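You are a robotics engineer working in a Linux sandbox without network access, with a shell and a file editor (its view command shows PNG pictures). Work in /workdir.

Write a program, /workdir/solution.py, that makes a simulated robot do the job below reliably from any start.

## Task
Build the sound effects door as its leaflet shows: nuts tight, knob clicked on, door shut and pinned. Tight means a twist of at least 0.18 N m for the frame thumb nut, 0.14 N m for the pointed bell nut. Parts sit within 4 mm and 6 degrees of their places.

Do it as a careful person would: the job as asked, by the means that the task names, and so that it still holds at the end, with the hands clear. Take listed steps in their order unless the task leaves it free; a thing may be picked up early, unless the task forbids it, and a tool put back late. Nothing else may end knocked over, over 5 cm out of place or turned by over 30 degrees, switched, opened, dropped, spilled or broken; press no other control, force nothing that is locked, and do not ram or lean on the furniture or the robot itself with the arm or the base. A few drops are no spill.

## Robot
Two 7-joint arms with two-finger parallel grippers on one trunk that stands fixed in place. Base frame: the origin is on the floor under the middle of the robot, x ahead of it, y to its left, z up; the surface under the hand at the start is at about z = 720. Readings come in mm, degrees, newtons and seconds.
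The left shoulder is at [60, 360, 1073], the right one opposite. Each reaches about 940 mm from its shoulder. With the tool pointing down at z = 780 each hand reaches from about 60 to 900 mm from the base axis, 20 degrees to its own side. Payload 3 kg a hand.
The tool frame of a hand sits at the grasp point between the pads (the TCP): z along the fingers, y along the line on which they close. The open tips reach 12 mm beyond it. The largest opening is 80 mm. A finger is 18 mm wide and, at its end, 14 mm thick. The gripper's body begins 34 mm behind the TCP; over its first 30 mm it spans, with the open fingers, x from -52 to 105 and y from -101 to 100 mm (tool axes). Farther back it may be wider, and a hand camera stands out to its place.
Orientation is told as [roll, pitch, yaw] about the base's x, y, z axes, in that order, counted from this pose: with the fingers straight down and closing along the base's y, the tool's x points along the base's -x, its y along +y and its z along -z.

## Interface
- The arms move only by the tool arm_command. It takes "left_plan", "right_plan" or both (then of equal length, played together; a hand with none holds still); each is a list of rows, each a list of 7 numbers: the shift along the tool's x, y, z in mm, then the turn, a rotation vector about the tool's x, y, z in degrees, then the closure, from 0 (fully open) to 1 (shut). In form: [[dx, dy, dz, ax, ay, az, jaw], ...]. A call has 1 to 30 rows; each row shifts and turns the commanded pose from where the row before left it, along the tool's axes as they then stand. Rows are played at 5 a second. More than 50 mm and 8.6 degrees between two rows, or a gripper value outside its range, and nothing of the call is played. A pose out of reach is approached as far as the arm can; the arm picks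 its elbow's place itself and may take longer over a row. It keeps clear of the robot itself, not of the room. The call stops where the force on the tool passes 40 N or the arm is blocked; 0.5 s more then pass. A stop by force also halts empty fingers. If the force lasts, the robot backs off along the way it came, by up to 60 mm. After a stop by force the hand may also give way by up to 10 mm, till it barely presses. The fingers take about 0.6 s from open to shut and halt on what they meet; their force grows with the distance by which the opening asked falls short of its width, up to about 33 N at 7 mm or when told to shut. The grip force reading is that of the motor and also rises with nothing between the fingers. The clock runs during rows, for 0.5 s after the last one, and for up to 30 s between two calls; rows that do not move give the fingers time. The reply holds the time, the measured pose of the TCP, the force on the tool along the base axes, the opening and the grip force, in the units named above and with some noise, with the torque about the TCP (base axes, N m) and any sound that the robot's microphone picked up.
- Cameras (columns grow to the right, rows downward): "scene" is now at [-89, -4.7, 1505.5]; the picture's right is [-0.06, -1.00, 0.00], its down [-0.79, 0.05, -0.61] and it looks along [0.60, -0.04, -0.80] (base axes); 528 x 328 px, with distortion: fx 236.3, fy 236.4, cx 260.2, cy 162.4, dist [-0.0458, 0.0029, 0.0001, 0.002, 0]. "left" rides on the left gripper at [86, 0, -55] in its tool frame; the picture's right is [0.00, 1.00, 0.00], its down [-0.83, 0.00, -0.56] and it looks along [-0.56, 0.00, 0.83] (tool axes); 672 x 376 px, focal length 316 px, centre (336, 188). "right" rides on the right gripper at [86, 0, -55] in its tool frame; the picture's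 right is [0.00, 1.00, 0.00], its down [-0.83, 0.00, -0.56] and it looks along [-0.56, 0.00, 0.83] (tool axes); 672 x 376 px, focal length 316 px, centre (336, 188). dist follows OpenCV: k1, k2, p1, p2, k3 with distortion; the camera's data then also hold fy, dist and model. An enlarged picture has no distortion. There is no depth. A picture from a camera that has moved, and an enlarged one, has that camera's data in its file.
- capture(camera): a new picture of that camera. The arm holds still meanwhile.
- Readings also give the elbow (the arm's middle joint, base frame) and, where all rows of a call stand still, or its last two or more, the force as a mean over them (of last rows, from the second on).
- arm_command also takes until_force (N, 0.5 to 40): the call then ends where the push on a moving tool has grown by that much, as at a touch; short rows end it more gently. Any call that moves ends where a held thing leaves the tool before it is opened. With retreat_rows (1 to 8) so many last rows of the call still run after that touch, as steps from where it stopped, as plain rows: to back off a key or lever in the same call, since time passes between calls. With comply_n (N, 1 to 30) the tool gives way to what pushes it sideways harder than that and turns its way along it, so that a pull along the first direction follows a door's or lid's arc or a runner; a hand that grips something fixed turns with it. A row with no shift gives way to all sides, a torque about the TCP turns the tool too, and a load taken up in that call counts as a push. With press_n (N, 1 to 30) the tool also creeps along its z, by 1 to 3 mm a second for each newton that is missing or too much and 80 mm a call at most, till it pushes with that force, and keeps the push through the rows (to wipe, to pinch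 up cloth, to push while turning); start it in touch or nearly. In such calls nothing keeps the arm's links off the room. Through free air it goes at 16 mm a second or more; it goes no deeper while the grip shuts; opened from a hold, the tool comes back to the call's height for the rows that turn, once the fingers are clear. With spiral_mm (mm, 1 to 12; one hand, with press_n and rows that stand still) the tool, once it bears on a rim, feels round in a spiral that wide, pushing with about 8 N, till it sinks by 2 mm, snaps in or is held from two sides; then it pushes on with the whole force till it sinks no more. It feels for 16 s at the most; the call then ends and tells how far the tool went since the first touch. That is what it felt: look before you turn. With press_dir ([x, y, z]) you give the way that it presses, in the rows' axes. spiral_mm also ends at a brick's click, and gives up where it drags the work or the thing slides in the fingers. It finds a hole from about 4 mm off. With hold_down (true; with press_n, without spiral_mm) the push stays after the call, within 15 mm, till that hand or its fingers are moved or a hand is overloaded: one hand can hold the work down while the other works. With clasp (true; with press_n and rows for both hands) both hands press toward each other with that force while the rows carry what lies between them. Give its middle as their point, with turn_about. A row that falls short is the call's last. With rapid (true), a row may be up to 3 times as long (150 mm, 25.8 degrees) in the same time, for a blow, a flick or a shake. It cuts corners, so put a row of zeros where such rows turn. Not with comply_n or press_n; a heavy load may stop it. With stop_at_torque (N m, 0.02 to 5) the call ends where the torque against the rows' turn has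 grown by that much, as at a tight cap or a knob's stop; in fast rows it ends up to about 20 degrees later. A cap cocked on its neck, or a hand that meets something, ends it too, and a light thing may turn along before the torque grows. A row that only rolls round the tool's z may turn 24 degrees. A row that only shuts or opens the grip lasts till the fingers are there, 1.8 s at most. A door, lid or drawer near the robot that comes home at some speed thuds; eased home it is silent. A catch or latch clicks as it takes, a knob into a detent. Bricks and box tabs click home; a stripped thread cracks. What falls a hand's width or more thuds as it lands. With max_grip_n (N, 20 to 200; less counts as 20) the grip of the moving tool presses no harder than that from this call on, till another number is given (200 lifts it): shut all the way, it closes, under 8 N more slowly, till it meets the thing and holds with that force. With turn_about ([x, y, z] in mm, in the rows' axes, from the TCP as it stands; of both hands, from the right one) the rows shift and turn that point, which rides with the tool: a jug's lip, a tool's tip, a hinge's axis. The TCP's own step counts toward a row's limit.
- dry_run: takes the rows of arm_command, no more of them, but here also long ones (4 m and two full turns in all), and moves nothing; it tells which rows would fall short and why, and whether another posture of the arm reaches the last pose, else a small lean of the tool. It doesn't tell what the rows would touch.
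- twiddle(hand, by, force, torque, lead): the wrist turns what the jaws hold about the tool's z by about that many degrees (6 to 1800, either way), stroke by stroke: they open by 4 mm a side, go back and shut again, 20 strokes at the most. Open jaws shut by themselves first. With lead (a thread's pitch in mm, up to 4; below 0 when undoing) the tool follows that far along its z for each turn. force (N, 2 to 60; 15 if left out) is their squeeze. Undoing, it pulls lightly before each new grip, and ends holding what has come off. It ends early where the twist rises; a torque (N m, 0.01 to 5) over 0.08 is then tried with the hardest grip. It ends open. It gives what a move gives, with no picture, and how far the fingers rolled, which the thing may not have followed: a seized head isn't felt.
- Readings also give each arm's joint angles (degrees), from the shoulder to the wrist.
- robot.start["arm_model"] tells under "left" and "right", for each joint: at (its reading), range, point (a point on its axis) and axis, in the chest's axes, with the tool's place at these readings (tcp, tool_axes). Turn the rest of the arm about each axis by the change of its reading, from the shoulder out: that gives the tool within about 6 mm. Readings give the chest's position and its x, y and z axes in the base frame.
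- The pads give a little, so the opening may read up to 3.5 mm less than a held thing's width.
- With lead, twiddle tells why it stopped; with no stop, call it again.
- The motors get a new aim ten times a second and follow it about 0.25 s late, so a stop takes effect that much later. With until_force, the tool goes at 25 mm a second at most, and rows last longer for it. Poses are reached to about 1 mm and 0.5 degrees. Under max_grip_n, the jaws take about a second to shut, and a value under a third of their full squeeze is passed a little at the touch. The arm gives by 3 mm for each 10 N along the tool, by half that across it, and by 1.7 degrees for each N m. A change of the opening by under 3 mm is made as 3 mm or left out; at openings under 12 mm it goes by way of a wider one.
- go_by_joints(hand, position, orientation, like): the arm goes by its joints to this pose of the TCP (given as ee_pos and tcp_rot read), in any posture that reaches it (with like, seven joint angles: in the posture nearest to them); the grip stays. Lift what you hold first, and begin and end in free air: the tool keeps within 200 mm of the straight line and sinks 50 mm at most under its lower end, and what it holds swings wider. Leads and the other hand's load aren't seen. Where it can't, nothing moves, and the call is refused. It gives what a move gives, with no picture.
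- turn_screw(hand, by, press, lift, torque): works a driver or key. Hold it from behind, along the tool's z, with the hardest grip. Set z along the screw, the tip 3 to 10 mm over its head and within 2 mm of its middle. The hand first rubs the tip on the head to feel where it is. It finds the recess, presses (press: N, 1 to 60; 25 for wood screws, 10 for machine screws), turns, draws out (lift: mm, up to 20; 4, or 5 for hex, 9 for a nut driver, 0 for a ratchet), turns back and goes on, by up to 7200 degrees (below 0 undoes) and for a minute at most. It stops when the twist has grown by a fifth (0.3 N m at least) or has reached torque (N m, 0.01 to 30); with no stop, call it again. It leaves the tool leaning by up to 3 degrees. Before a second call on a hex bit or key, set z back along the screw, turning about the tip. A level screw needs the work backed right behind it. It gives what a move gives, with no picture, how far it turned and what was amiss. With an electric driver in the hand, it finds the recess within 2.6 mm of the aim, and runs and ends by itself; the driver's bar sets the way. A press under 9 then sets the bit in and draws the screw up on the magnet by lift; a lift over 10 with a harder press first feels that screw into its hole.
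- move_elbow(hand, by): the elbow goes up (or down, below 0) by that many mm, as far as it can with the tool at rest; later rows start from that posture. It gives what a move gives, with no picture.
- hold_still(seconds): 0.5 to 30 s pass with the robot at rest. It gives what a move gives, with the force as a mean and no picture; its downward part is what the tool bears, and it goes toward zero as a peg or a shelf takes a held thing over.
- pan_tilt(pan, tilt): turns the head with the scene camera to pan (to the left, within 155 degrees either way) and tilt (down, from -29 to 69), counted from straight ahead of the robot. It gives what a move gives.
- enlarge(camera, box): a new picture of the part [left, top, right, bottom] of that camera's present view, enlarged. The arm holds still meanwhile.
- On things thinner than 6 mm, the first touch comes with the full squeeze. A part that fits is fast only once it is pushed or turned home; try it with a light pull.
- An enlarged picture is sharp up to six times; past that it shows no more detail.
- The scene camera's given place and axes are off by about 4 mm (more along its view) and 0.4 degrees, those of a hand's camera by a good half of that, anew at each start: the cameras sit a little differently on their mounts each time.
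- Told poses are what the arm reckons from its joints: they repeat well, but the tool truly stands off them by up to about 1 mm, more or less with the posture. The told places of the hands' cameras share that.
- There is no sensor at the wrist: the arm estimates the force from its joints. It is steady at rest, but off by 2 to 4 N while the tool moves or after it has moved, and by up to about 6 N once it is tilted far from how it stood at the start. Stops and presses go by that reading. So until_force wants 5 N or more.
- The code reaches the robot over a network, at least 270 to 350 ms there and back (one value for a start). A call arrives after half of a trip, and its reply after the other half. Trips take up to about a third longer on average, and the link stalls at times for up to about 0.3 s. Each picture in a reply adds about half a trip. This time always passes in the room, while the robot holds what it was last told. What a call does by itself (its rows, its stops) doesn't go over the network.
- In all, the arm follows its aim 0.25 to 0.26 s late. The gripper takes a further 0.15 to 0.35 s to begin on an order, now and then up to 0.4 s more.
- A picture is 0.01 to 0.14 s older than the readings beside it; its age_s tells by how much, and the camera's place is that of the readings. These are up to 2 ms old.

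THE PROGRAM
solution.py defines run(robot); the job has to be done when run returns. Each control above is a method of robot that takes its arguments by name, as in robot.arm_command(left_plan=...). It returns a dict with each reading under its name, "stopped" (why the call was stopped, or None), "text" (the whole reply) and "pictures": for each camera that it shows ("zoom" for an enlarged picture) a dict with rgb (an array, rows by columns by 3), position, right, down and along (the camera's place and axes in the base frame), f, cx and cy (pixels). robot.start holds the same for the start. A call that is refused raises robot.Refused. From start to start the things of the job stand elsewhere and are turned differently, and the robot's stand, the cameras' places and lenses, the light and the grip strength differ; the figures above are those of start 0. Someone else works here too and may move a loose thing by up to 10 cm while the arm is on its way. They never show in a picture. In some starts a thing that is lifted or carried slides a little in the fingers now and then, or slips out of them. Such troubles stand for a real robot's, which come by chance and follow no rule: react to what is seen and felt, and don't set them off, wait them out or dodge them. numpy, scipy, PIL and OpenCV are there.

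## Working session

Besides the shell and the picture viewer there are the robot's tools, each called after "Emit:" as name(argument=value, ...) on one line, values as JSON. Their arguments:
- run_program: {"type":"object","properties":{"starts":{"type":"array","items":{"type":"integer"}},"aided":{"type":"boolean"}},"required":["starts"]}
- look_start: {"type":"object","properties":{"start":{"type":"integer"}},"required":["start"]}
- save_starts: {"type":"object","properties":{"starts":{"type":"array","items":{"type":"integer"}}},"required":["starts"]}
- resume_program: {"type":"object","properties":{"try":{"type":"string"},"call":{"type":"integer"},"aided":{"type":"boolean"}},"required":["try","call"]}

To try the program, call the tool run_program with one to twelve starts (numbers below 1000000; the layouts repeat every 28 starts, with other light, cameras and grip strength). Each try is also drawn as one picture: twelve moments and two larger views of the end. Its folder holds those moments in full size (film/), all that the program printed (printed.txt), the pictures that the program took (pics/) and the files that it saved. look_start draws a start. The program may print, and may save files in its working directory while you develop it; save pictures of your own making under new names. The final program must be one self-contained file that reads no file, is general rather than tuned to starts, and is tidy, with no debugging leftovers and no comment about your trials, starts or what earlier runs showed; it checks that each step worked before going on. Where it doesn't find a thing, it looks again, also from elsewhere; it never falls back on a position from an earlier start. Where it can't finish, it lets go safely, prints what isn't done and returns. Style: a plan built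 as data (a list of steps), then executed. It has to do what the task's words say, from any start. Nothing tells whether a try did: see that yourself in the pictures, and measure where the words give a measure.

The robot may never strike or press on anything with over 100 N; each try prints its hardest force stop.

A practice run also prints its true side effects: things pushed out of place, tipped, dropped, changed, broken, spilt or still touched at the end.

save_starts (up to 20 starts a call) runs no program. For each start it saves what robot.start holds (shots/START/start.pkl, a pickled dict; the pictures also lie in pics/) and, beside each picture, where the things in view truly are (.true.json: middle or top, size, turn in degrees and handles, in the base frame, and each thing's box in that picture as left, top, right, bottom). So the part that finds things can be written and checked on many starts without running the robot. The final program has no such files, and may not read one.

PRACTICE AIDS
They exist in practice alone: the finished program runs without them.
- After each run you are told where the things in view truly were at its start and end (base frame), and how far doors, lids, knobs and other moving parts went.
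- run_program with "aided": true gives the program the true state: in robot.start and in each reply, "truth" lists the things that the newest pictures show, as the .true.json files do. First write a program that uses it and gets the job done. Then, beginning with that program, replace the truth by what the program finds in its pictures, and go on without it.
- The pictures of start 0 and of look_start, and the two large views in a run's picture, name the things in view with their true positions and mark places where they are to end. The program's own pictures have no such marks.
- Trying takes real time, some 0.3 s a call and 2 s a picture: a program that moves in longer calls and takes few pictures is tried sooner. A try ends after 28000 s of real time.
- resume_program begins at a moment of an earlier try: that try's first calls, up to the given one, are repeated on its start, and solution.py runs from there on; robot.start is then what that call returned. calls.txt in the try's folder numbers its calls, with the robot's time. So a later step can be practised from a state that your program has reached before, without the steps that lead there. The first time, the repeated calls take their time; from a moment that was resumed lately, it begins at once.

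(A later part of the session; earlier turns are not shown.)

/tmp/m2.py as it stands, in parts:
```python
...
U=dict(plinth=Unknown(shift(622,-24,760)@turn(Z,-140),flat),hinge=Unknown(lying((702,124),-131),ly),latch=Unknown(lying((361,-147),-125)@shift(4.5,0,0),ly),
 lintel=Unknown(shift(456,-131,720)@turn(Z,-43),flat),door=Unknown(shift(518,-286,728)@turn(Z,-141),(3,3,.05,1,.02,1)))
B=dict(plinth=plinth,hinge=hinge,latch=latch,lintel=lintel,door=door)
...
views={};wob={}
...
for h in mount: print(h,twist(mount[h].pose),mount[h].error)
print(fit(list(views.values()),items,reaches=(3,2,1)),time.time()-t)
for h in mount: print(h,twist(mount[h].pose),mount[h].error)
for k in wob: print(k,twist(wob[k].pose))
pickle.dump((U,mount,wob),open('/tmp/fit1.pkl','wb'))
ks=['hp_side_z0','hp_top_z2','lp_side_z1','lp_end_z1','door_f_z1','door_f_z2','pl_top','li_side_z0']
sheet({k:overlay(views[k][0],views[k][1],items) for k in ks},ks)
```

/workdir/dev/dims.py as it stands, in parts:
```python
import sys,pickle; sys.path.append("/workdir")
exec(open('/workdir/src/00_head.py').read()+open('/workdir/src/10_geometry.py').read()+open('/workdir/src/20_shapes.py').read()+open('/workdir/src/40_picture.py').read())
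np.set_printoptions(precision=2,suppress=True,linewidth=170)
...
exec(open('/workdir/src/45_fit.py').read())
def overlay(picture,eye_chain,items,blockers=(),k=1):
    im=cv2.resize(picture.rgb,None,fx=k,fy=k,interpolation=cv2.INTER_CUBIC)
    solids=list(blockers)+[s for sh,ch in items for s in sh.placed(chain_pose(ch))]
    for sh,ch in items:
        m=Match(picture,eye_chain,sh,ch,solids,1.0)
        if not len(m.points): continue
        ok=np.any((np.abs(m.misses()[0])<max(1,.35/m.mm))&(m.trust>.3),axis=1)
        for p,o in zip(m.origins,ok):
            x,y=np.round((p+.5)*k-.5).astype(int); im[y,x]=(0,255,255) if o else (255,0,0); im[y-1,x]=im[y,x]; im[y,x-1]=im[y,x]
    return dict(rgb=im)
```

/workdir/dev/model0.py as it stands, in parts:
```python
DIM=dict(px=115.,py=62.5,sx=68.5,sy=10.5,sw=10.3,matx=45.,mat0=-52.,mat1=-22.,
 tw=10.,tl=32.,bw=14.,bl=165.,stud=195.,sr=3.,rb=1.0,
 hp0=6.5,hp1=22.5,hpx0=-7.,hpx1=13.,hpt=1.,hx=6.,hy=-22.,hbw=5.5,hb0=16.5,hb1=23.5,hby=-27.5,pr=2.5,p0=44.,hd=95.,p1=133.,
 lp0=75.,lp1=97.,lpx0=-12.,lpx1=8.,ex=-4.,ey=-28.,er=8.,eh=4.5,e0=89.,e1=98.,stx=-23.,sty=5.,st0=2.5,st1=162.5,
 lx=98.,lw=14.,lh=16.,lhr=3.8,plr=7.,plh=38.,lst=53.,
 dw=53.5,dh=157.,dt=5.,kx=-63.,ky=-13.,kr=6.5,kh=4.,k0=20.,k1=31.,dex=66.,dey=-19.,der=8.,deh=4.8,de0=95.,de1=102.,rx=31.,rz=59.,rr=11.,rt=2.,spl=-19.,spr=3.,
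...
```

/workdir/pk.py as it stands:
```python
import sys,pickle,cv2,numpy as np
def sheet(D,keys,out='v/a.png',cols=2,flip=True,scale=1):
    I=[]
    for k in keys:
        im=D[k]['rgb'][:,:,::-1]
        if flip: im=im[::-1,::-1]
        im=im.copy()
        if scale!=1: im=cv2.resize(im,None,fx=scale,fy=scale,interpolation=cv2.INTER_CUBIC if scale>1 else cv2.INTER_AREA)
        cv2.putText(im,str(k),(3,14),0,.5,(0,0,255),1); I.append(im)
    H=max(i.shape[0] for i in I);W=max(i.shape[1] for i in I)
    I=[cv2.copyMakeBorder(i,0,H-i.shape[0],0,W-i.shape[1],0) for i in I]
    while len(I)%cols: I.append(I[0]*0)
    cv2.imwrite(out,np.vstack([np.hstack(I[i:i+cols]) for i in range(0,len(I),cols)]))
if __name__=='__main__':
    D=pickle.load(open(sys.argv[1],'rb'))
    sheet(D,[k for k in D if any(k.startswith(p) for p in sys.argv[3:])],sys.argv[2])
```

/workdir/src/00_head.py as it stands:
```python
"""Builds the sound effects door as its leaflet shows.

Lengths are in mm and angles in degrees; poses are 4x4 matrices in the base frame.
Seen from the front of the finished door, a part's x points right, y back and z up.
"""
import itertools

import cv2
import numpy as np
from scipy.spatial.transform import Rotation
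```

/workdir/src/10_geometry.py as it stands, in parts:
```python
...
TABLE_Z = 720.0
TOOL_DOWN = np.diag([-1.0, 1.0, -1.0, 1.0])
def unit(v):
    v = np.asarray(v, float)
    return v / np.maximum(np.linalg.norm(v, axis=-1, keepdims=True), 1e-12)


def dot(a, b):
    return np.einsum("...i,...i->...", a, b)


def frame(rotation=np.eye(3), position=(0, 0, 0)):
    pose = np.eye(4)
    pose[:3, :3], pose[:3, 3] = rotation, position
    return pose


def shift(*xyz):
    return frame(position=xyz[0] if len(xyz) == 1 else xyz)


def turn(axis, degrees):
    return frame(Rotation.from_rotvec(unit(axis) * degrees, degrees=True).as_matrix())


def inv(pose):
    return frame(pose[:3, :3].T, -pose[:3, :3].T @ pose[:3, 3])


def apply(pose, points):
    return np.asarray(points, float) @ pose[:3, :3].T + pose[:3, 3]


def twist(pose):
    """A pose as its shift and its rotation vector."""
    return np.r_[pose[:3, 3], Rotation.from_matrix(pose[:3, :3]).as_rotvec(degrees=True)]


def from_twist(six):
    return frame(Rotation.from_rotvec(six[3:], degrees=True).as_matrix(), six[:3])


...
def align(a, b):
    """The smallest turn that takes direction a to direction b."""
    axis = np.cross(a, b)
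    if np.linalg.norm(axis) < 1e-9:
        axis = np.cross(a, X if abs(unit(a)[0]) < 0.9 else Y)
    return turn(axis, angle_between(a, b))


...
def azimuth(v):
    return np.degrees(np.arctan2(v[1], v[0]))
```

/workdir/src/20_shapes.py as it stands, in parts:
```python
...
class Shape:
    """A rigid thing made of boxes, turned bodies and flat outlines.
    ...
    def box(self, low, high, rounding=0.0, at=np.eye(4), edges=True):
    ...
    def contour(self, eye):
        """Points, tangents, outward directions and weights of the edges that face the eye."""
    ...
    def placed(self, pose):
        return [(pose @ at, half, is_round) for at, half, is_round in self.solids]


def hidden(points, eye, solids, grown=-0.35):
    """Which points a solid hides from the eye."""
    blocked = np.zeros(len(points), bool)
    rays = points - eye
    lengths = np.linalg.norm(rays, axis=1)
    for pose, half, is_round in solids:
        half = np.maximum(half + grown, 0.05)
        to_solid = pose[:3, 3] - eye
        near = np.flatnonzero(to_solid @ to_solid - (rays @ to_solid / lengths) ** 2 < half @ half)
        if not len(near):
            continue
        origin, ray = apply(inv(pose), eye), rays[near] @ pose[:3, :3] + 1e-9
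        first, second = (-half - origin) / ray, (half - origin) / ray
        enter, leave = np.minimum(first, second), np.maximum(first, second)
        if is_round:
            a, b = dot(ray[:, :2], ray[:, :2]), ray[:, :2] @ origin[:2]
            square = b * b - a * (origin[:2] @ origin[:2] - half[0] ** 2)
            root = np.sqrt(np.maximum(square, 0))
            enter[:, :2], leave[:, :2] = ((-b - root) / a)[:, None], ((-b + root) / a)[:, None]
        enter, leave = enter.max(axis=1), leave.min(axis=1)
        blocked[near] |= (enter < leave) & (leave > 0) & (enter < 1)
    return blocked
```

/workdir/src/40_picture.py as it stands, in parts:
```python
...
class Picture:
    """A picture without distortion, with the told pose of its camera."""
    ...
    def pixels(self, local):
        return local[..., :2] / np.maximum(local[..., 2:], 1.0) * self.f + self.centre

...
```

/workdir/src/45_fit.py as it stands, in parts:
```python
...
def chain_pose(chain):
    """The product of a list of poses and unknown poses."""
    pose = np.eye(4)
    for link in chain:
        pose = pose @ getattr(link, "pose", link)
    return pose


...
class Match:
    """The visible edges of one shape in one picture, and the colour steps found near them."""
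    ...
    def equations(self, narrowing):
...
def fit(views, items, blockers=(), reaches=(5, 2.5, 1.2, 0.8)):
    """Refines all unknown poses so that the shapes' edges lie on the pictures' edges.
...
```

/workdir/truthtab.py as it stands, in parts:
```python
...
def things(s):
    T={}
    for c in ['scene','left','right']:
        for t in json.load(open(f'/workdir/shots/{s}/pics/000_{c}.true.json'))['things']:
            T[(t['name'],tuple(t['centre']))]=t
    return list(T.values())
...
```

```bash
cd /workdir; cat >> dev/dims.py <<'E'
from scipy.spatial import cKDTree
def dim_slopes(match,build,d,names):
    """pixel motion of each sample per mm of each dimension"""
    eye,pose=chain_pose(match.eye_chain),chain_pose(match.chain); e=apply(inv(pose),eye[:3,3])
    out={}
    p0,t0,_=build(d).contour(e); i0=cKDTree(p0).query(match.points)[1]
    for n in names:
        d2=dict(d); d2[n]+=0.05
        p1,t1,_=build(d2).contour(e)
        j=cKDTree(np.c_[p1,np.abs(t1)*5]).query(np.c_[match.points,np.abs(t0[i0])*5])[1]
        dp=p1[j]-match.points; dp-=dot(dp,t1[j])[:,None]*t1[j]; dp[np.linalg.norm(dp,axis=1)>0.11]=0
        px=match.picture.pixels(apply(inv(eye)@pose,match.points+dp))
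        out[n]=dot(px-match.picture.pixels(apply(inv(eye)@pose,match.points)),match.normals)/0.05
    return out
class Rec(dict):
    def __init__(s,d): dict.__init__(s,d); s.used=set()
    def __getitem__(s,k): s.used.add(k); return dict.__getitem__(s,k)
def cached(build):
    c={}
    def f(d):
        k=tuple(d.values())
        if k not in c: c[k]=build(d)
        return c[k]
    return f
def fit_dims(views,things,d,fixed,reaches=(2,1.5,1,.7,.6),sig=2.0):
    """things: (builder, chain); views: (picture, eye chain, solids, own things)"""
    names=[n for n in d if n not in fixed]; d0=dict(d)
    chains=[v[1] for v in views]+[c for _,c in things]+[c for v in views for _,c in v[3]]
    un=list({id(u):u for c in chains for u in c if isinstance(u,Unknown)}.values())
    col={id(u):slice(6*i,6*i+6) for i,u in enumerate(un)}; n0=6*len(un); N=n0+len(names)
    for reach in reaches:
        cb={};used={}
        for b,_ in list(things)+[t for v in views for t in v[3]]:
            if b not in cb: r=Rec(d); b(r); used[b]=[n for n in names if n in r.used]; cb[b]=cached(b)
        solids=[s for b,c in things for s in cb[b](d).placed(chain_pose(c))]
        M=[(b,Match(P,ec,cb[b](d),c,solids+ex,reach)) for P,ec,ex,own in views for b,c in list(things)+list(own)]
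        M=[(m,dim_slopes(m,cb[b],d,used[b])) for b,m in M if len(m.points)>5]
        for narrowing in (.8,.5,.35,.25,.2,.2):
            A=np.zeros((N,N));g=np.zeros(N)
            for u in un: A[col[id(u)],col[id(u)]]=u.stiffness; g[col[id(u)]]=-u.stiffness@twist(inv(u.guess)@u.pose)
            for i,n in enumerate(names): A[n0+i,n0+i]=1/sig**2; g[n0+i]=-(d[n]-d0[n])/sig**2
            for m,ds in M:
                sl,miss,w=m.equations(narrowing); R=np.zeros((len(miss),N))
                for u,s in sl: R[:,col[id(u)]]+=s
                for n,s in ds.items(): R[:,n0+names.index(n)]=s
                A+=R.T@(R*w[:,None]); g+=R.T@(miss*w)
            st=np.linalg.solve(A,g)
            for u in un: u.pose=u.pose@from_twist(st[col[id(u)]])
            for i,n in enumerate(names): d[n]+=st[n0+i]
            for m,ds in M:
                m.offsets=m.offsets-sum((s*st[n0+names.index(n)] for n,s in ds.items()),np.zeros(len(m.points)))[:,None]
    e=np.sqrt(np.diag(np.linalg.inv(A)))[n0:]
    print('  '.join(f'{n}={d[n]:.2f}'+(f'(±{s:.1f})' if s>.15 else '') for n,s in zip(names,e)))
    return d
E
python3 - <<'E'
s=open('/tmp/m2.py').read()
s=s.replace("print(fit(list(views.values()),items,reaches=(3,2,1)),time.time()-t)","""DIM=fit_dims(list(views.values()),[(B[n],[U[n]]) for n in U],DIM,fixed=('px','py','dh','lx','rb'),reaches=(3,3,2,2,1.5,1,.7));print(time.time()-t)
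items=[(B[n](DIM),[U[n]]) for n in U]
print(fit(list(views.values()),items,reaches=(1,)),time.time()-t)""").replace("(U,mount,wob)","(DIM)")
open('/tmp/m2.py','w').write(s)
E
python3 /tmp/m2.py
```

```text
[np.float64(0.7934127540294325), np.float64(0.9282656635101831), np.float64(0.8385521775926045), np.float64(0.855595667870036), np.float64(0.6039761593729589)] 2.631439685821533
left [-1.04  3.58 -2.78 -0.01 -0.08  0.08] [0.24 0.22 0.19 0.03 0.03 0.03]
right [ 0.46  0.32 -0.81  0.13 -0.19  0.18] [0.35 0.29 0.25 0.03 0.03 0.04]
sx=70.24  sy=10.34  sw=10.01  matx=45.21  mat0=-51.94  mat1=-21.74  tw=9.96  tl=32.06  bw=14.05  bl=165.29  stud=195.36  sr=2.88  hp0=6.64  hp1=22.82  hpx0=-6.94  hpx1=12.90  hpt=1.16  hx=6.15  hy=-22.07  hbw=5.80  hb0=16.88  hb1=23.67  hby=-27.30  pr=2.37  p0=43.89  hd=94.38  p1=133.46  lp0=74.29  lp1=96.10  lpx0=-12.99  lpx1=6.80  ex=-3.98  ey=-27.82  er=7.75  eh=4.70  e0=88.03  e1=96.16  stx=-23.78  sty=6.10  st0=1.58  st1=163.49  lw=13.98  lh=17.71  lhr=3.82  plr=6.87  plh=39.20(±0.2)  lst=52.92  dw=52.66  dt=5.87  kx=-63.37  ky=-14.41  kr=6.14  kh=3.27  k0=20.00  k1=30.98  dex=66.36  dey=-19.83  der=7.81  deh=4.60  de0=94.46  de1=101.37  rx=30.81  rz=58.20  rr=10.96  rt=2.89  spl=-17.57(±0.2)  spr=2.45  s0=19.37  s1=29.23  sxe=-19.61  hs0=91.06  hs1=102.83  hsx=26.96
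33.510191202163696
[np.float64(0.8492284612087443), np.float64(0.9423599468115861), np.float64(0.9369162495484804), np.float64(0.984), np.float64(0.8052740938357745)] 34.46872329711914
left [-1.28  3.46 -3.06 -0.06 -0.02  0.05] [0.23 0.21 0.18 0.02 0.02 0.03]
right [ 0.46  0.46 -0.91  0.14 -0.18  0.2 ] [0.32 0.28 0.24 0.02 0.03 0.03]
hp_top [-0.4   0.75  0.06 -0.   -0.02 -0.03]
hp_side [-0.2  -0.7  -0.58  0.14 -0.02  0.02]
pl_top [ 0.15 -0.38 -0.43  0.01  0.08 -0.04]
pl_obl [-0.05 -0.06 -0.42 -0.08  0.03  0.05]
nut [ 1.97 -2.7   1.28  0.08  0.11  0.07]
bnut [ 0.09  0.31 -0.59 -0.02 -0.01 -0.03]
dome [ 0.92  1.01 -0.02 -0.   -0.01 -0.03]
knob [-0.03  0.48  0.26 -0.03 -0.03 -0.  ]
pin [-0.67  0.3  -0.15 -0.03 -0.03  0.03]
block [ 0.04  0.4   0.13 -0.02 -0.01  0.  ]
door_f [-1.04  0.56  0.48 -0.04 -0.08  0.02]
door_t [-0.83  0.11 -0.11 -0.01 -0.   -0.07]
lp_top [ 0.17 -0.53  0.15  0.03 -0.    0.  ]
lp_side [ 0.18  0.16 -0.67 -0.02 -0.02 -0.02]
lp_end [-0.36  0.98  0.34 -0.    0.02  0.02]
li_top [-0.03 -0.63  0.29  0.    0.01  0.01]
li_side [ 0.05  0.03 -0.13 -0.   -0.01 -0.01]
```

```bash
cd /workdir; python3 - <<'E'
s=open('/tmp/m2.py').read()
s=s.replace("ks=['hp_side_z0','hp_top_z2','lp_side_z1','lp_end_z1','door_f_z1','door_f_z2','pl_top','li_side_z0']","ks=['nut','hp_side_z0','door_t_z0','door_t_z1','door_f_z1','door_f_z2']")
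open('/tmp/m2.py','w').write(s)
E
python3 /tmp/m2.py >/dev/null
```

```text
(no output)
```

View /workdir/v/a.png

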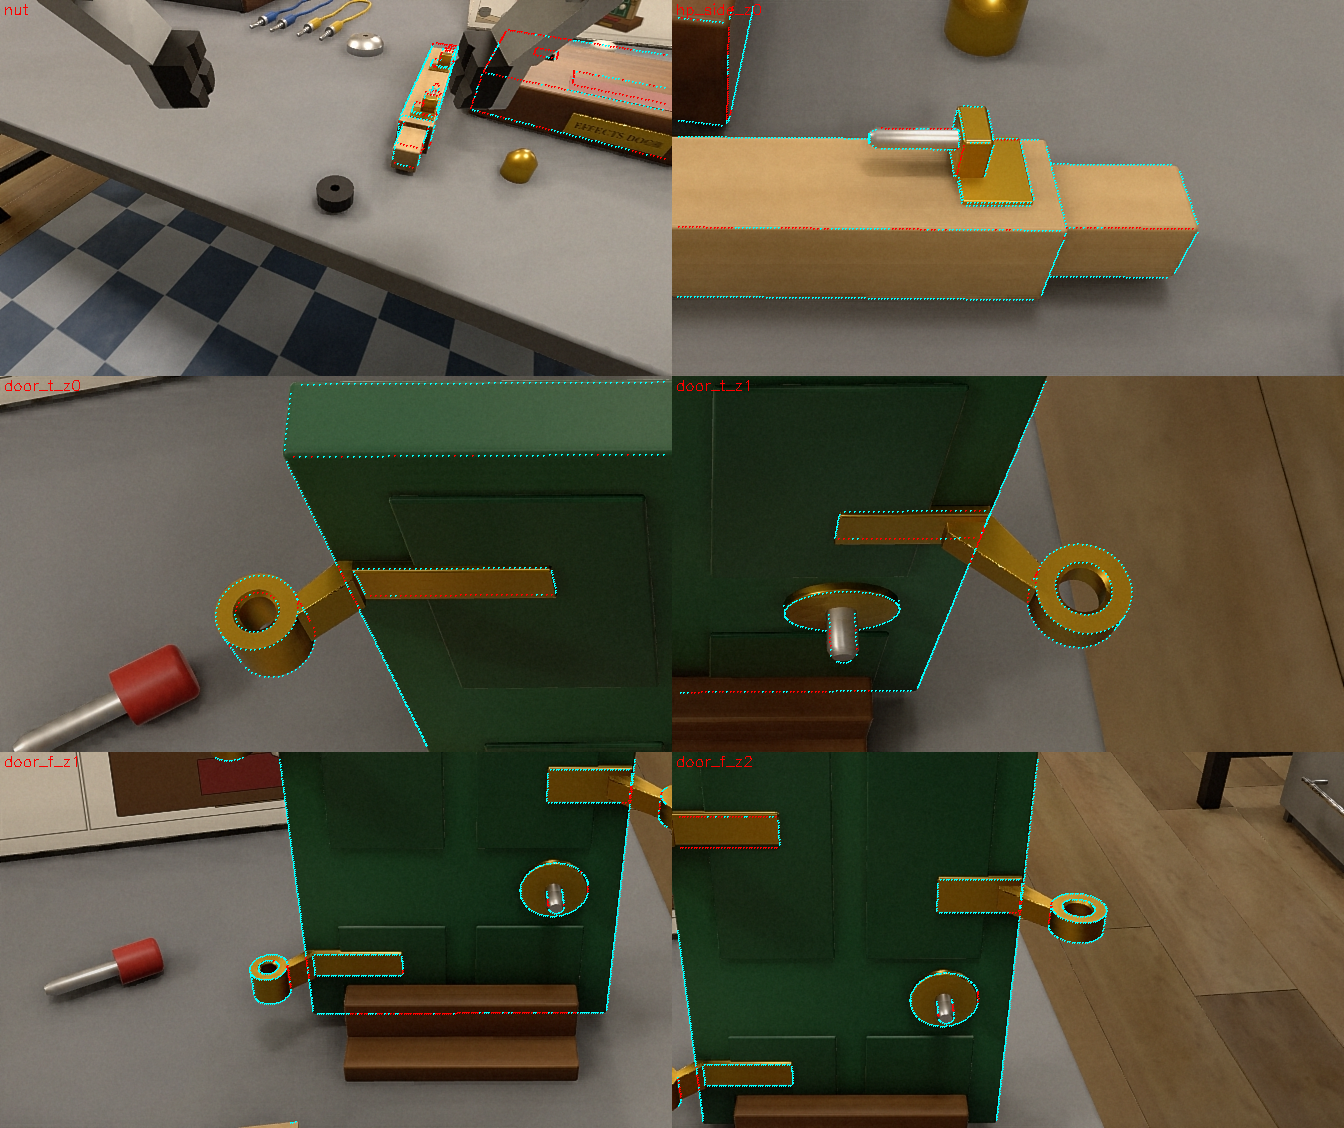

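```bash
cd /workdir; sed -i 's/^from scipy.spatial.transform import Rotation/from scipy.spatial import cKDTree\nfrom scipy.spatial.transform import Rotation/' src/00_head.py
python3 - <<'E'
s=open('/workdir/src/20_shapes.py').read()
s=s.replace('''def hidden(points''','''def skin(solids, spacing=5.0):
    """Points all over the surfaces of some solids."""
    found = [np.zeros((0, 3))]
    for pose, half, is_round in solids:
        ticks = [np.linspace(-h, h, int(2 * h / spacing) + 2) for h in half]
        grid = np.stack(np.meshgrid(*ticks), axis=-1).reshape(-1, 3)
        grid = grid[np.any(np.abs(grid) >= half - 1e-6, axis=1)]
        if is_round:
            grid[:, :2] = unit(grid[:, :2]) * np.abs(grid[:, :2]).max(axis=1, keepdims=True)
        found.append(apply(pose, grid))
    return np.vstack(found)


def distance_to(local, half, is_round):
    """The distance of points, given in a solid's own axes, from that solid (below 0 inside)."""
    over = np.abs(local) - half
    if is_round:
        over = np.stack([np.hypot(local[..., 0], local[..., 1]) - half[0], over[..., 2]], axis=-1)
    return np.linalg.norm(np.maximum(over, 0), axis=-1) + np.minimum(over.max(axis=-1), 0)


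def hidden(points''')
open('/workdir/src/20_shapes.py','w').write(s)
E
cat > src/50_kinematics.py <<'E'

# ---------------------------------------------------------------- the arms' build

LINKS = [turn(X, tilt) @ shift(out, 0, up) for out, up, tilt in (
    (0, 0, 0), (0, 0, -90), (0, 316, 90), (82.5, 0, 90), (-82.5, 384, -90), (0, 0, 90), (88, 0, 90))]
FLANGE_TO_TOOL = shift(0, 0, 207) @ turn(Z, 180)
EASY_POSTURE = np.array([0.0, 0, 0, -110, 0, 130, 0])
PAD_MIDDLE = 3.5


def slab(low, high, at=np.eye(4)):
    return Shape().box(low, high, at=at, edges=False).solids[0]


def rod(a, b, radius):
    a, b = np.array(a, float), np.array(b, float)
    return shift((a + b) / 2) @ align(Z, b - a), np.array([radius, radius, np.linalg.norm(b - a) / 2]), True


ARM_SOLIDS = [
    (2, rod((0, 0, -316), (0, 0, 0), 65)),
    (3, rod((0, 0, -80), (0, 0, 80), 70)),
    (4, rod((0, 0, -384), (0, 0, -200), 60)),
    (4, slab((-52, -10, -230), (52, 128, 52))),
    (5, rod((0, 0, -48), (0, 0, 20), 50)),
    (5, slab((0, -48, -42), (88, 50, 42))),
]
PALM_SOLIDS = [
    slab((-21, -103, -100), (21, 103, -34)),
    slab((-32, -32, -102), (32, 32, -85)),
    slab((-53, -18, -82), (-28, 18, -44)),
    slab((-14, -16, -15), (14, 16, 15), shift(94, 0, -66) @ turn(Y, -34)),
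    rod((30, 0, -92), (90, 0, -66), 8),
    slab((-32, -92, -152), (32, 92, -100)),
    rod((0, 0, -292), (0, 0, -108), 46),
]


def finger_solids(opening):
    found = []
    for side in (np.eye(4), turn(Z, 180)):
        at = side @ shift(0, opening / 2, 0)
        found += [slab((-8.8, 0, -5.5), (8.8, 14.5, 12), at),
                  slab((-9.6, 8, -16), (9.6, 21, -5.5), at),
                  slab((-10.5, 10, -34), (10.5, 26, -16), at)]
    return found


class Kinematics:
    """One arm's joints. Angles are counted alike for both arms, whose readings mirror each other."""

    def __init__(self, side, start):
        model = start["arm_model"][side]
        mirror = 1 if side == "right" else -1
        self.signs, self.zeros = np.array([mirror, 1, mirror, -1, mirror, -1, mirror]), 180.0 * np.eye(7)[5]
        self.shoulder = np.add(start["chest position"], model["point"][0])
        self.low, self.high = np.sort(self.from_reading(np.array(model["range"]).T), axis=0)

    def from_reading(self, angles):
        return self.signs * np.asarray(angles) + self.zeros

    def to_reading(self, joints):
        return (joints - self.zeros) * self.signs

    def frames(self, joints):
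        """The poses of the seven links and of the tool, for many postures at once."""
        angles = np.radians(joints)
        spins = np.zeros(angles.shape + (4, 4)) + np.eye(4)
        spins[..., 0, 0] = spins[..., 1, 1] = np.cos(angles)
        spins[..., 1, 0], spins[..., 0, 1] = np.sin(angles), -np.sin(angles)
        poses = [shift(self.shoulder)]
        for i, link in enumerate(LINKS):
            poses.append(poses[-1] @ link @ spins[..., i, :, :])
        return np.stack(poses[1:] + [poses[-1] @ FLANGE_TO_TOOL], axis=-3)

    def tool(self, joints):
        return self.frames(joints)[..., 7, :, :]

    def solve(self, goals, joints, rounds=12, ease=0.0):
        """Postures near the given ones that reach the goals, and which of them do."""
        joints = np.array(joints, float)
        for done in range(rounds + 1):
            frames = self.frames(joints)
            tool, axes = frames[:, 7], frames[:, :7, :3, 2]
            spin = Rotation.from_matrix(goals[:, :3, :3] @ tool[:, :3, :3].transpose(0, 2, 1), assume_valid=True) \
                if False else Rotation.from_matrix(goals[:, :3, :3] @ tool[:, :3, :3].transpose(0, 2, 1))
            miss = np.c_[(goals[:, :3, 3] - tool[:, :3, 3]) / 300, spin.as_rotvec()]
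            if done == rounds:
                return joints, np.linalg.norm(miss, axis=1) < 0.003
            slopes = np.concatenate([np.cross(axes, tool[:, None, :3, 3] - frames[:, :7, :3, 3]) / 300, axes], axis=2)
            inverse = slopes @ np.linalg.inv(slopes.transpose(0, 2, 1) @ slopes + 5e-4 * np.eye(6))
            wish = np.radians(self.relief(joints)) * ease * (done < rounds - 6)
            step = wish + (inverse @ (miss - dot(slopes.transpose(0, 2, 1), wish[:, None]))[..., None])[..., 0]
            step *= np.minimum(1, 0.4 / np.maximum(np.abs(step).max(axis=1, keepdims=True), 1e-9))
            joints = np.clip(joints + np.degrees(step), self.low + 2, self.high - 2)

    def relief(self, joints):
        """The change of each joint that would ease the posture."""
        pushed = np.maximum(self.low + 30 - joints, 0) - np.maximum(joints - self.high + 30, 0)
        return (EASY_POSTURE - joints) * np.array([0.2, 0.1, 0.6, 0, 0.25, 0, 0]) + pushed

    def strain(self, joints):
        """Near 0 for an easy posture; above 1 close to a joint's end or to full stretch."""
        room = np.minimum(joints - self.low, self.high - joints)
        room[..., 3] = np.minimum(room[..., 3], -joints[..., 3] - 27)
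        cramped = (np.maximum(30 - room, 0) / 20) ** 3
        twisted = (joints - EASY_POSTURE) / np.array([200, 200, 100, 1e4, 220, 300, 500])
        return cramped.sum(axis=-1) + (twisted ** 2).sum(axis=-1)

    def postures(self, goals):
        """For each goal a few postures that reach it, with their strains (infinite for a miss)."""
        spins = (-150, -50, 50, 150)
        seeds = np.tile(EASY_POSTURE, (len(goals), len(spins), 1))
        seeds[..., 0] = azimuth((goals[:, :3, 3] - 200 * goals[:, :3, 2] - self.shoulder).T)[:, None]
        seeds[..., 6] = np.clip(spins, self.low[6] + 10, self.high[6] - 10)
        joints, reached = self.solve(np.repeat(goals, len(spins), axis=0), seeds.reshape(-1, 7), 36, 0.5)
        strain = np.where(reached, self.strain(joints), np.inf)
        return joints.reshape(seeds.shape), strain.reshape(seeds.shape[:2])


class Room:
    """What an arm must keep clear of: the table and points on all things."""

    def __init__(self, points):
        self.points, self.tree = points, cKDTree(points)

    def clearance(self, solids, enough=30.0, table=True):
        """The least distance from solids, each given with many poses, for each of these poses."""
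        least = np.full(len(solids[0][0]), float(enough))
        for poses, half, is_round in solids:
            if table:
                up = np.abs(poses[:, 2, :3])
                below = np.hypot(up[:, 0], up[:, 1]) * half[0] + up[:, 2] * half[2] if is_round else up @ half
                least = np.minimum(least, poses[:, 2, 3] - below - TABLE_Z)
            span = np.linalg.norm(half[1:] if is_round else half)
            nearest = self.tree.query(poses[:, :3, 3], distance_upper_bound=span + enough)[0]
            for i in np.flatnonzero((nearest - span < least) & (least > -5)):
                near = self.points[self.tree.query_ball_point(poses[i, :3, 3], span + max(least[i], 0) + 1e-3)]
                local = (near - poses[i, :3, 3]) @ poses[i, :3, :3]
                least[i] = distance_to(local, half, is_round).min(initial=least[i])
        return least

E
python3 - <<'E'
s=open('/workdir/src/50_kinematics.py').read()
a=s.index("            spin = Rotation.from_matrix(goals"); b=s.index("            miss = np.c_")
s=s[:a]+"            spin = Rotation.from_matrix(goals[:, :3, :3] @ tool[:, :3, :3].transpose(0, 2, 1))\n"+s[b:]
open('/workdir/src/50_kinematics.py','w').write(s)
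E
cat > dev/env.py <<'E'
import sys,glob,pickle,time; sys.path.append('/workdir')
for _f in sorted(glob.glob('/workdir/src/*.py')): exec(compile(open(_f).read(),_f,'exec'))
np.set_printoptions(precision=2,suppress=True,linewidth=170)
from pk import sheet
_s=open('/workdir/dev/dims.py').read(); exec(_s[_s.index('def overlay'):])
def start(n): return pickle.load(open(f'/workdir/shots/{n}/start.pkl','rb'))
E
cat > /tmp/t1.py <<'E'
exec(open('/workdir/dev/env.py').read())
st=start(0); K={h:Kinematics(h,st) for h in('left','right')}
for h in K:
    q=K[h].from_reading(st[h+'_joint angles']); print(q,K[h].tool(q)[:3,3],st[h+'_ee_pos'],K[h].low,K[h].high)
rng=np.random.default_rng(0)
G=np.array([shift(rng.uniform(400,800),rng.uniform(-100,400),rng.uniform(740,950))@turn(Z,rng.uniform(0,360))@turn(Y,rng.uniform(0,50))@turn(Z,rng.uniform(0,360))@TOOL_DOWN for _ in range(200)])
t=time.time(); J,S=K['left'].postures(G); print(time.time()-t,np.isfinite(S.min(1)).mean(),(S.min(1)<1.5).mean())
seeds=rng.uniform(K['left'].low,K['left'].high,(200*30,7))*np.array([.5,.5,.6,1,1,1,1])
j,ok=K['left'].solve(np.repeat(G,30,0),seeds,60,.5); s=np.where(ok,K['left'].strain(j),np.inf).reshape(200,30)
print(np.isfinite(s.min(1)).mean(),(s.min(1)<1.5).mean())
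# draw the arm's solids on the photo of the arm
D=pickle.load(open('/workdir/runs/006_start0/hand.pkl','rb'))
for k in('side','front','under','back'):
    P=Picture(D[k],''); T=frame(D[k]['tool'][1],D[k]['tool'][0]); J,S=K['left'].postures(T[None]); q=J[0,S[0].argmin()]; F=K['left'].frames(q); print(q)
    sol=[(F[i]@a,h,r) for i,(a,h,r) in ARM_SOLIDS]+[(F[7]@a,h,r) for a,h,r in PALM_SOLIDS+finger_solids(80)]
    im=P.rgb.copy(); m=np.zeros(im.shape[:2],np.uint8)
    for s in sol: cv2.fillConvexPoly(m,cv2.convexHull(P.pixels(apply(inv(P.told),skin([s],20))).astype(np.int32)),1)
    cv2.drawContours(im,cv2.findContours(m,cv2.RETR_LIST,cv2.CHAIN_APPROX_NONE)[0],-1,(255,0,0),1); D[k]['rgb']=im
sheet(D,['side','front','under','back'])
E
python3 /tmp/t1.py
```

```text
[  -6.4    7.2   -5.4 -124.8    0.8  131.8  -12.3] [597.67 248.31 973.53] [598.4, 248.9, 973.7] [-164.  -99. -164. -174. -164.    1. -119.] [164.  99. 164.  -6. 164. 213. 209.]
[   4.7   -1.9    2.7 -127.9    0.1  126.1    7.4] [ 574.95 -292.88 1025.73] [574.9, -292.3, 1025.1] [-164.  -99. -164. -174. -164.    1. -209.] [164.  99. 164.  -6. 164. 213. 119.]
0.10935235023498535 0.855 0.79
0.91 0.83
[ -22.13   -7.47   -7.35 -135.13   -1.27  127.62  -28.75]
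[ -16.97   -7.53  -12.54 -135.03   -2.11  127.79 -117.  ]
[  -6.04   -0.51   -1.56 -145.01  -90.63  102.62   53.98]
[ -24.01   -7.35   -5.71 -134.89   -0.92  127.58  190.29]
```

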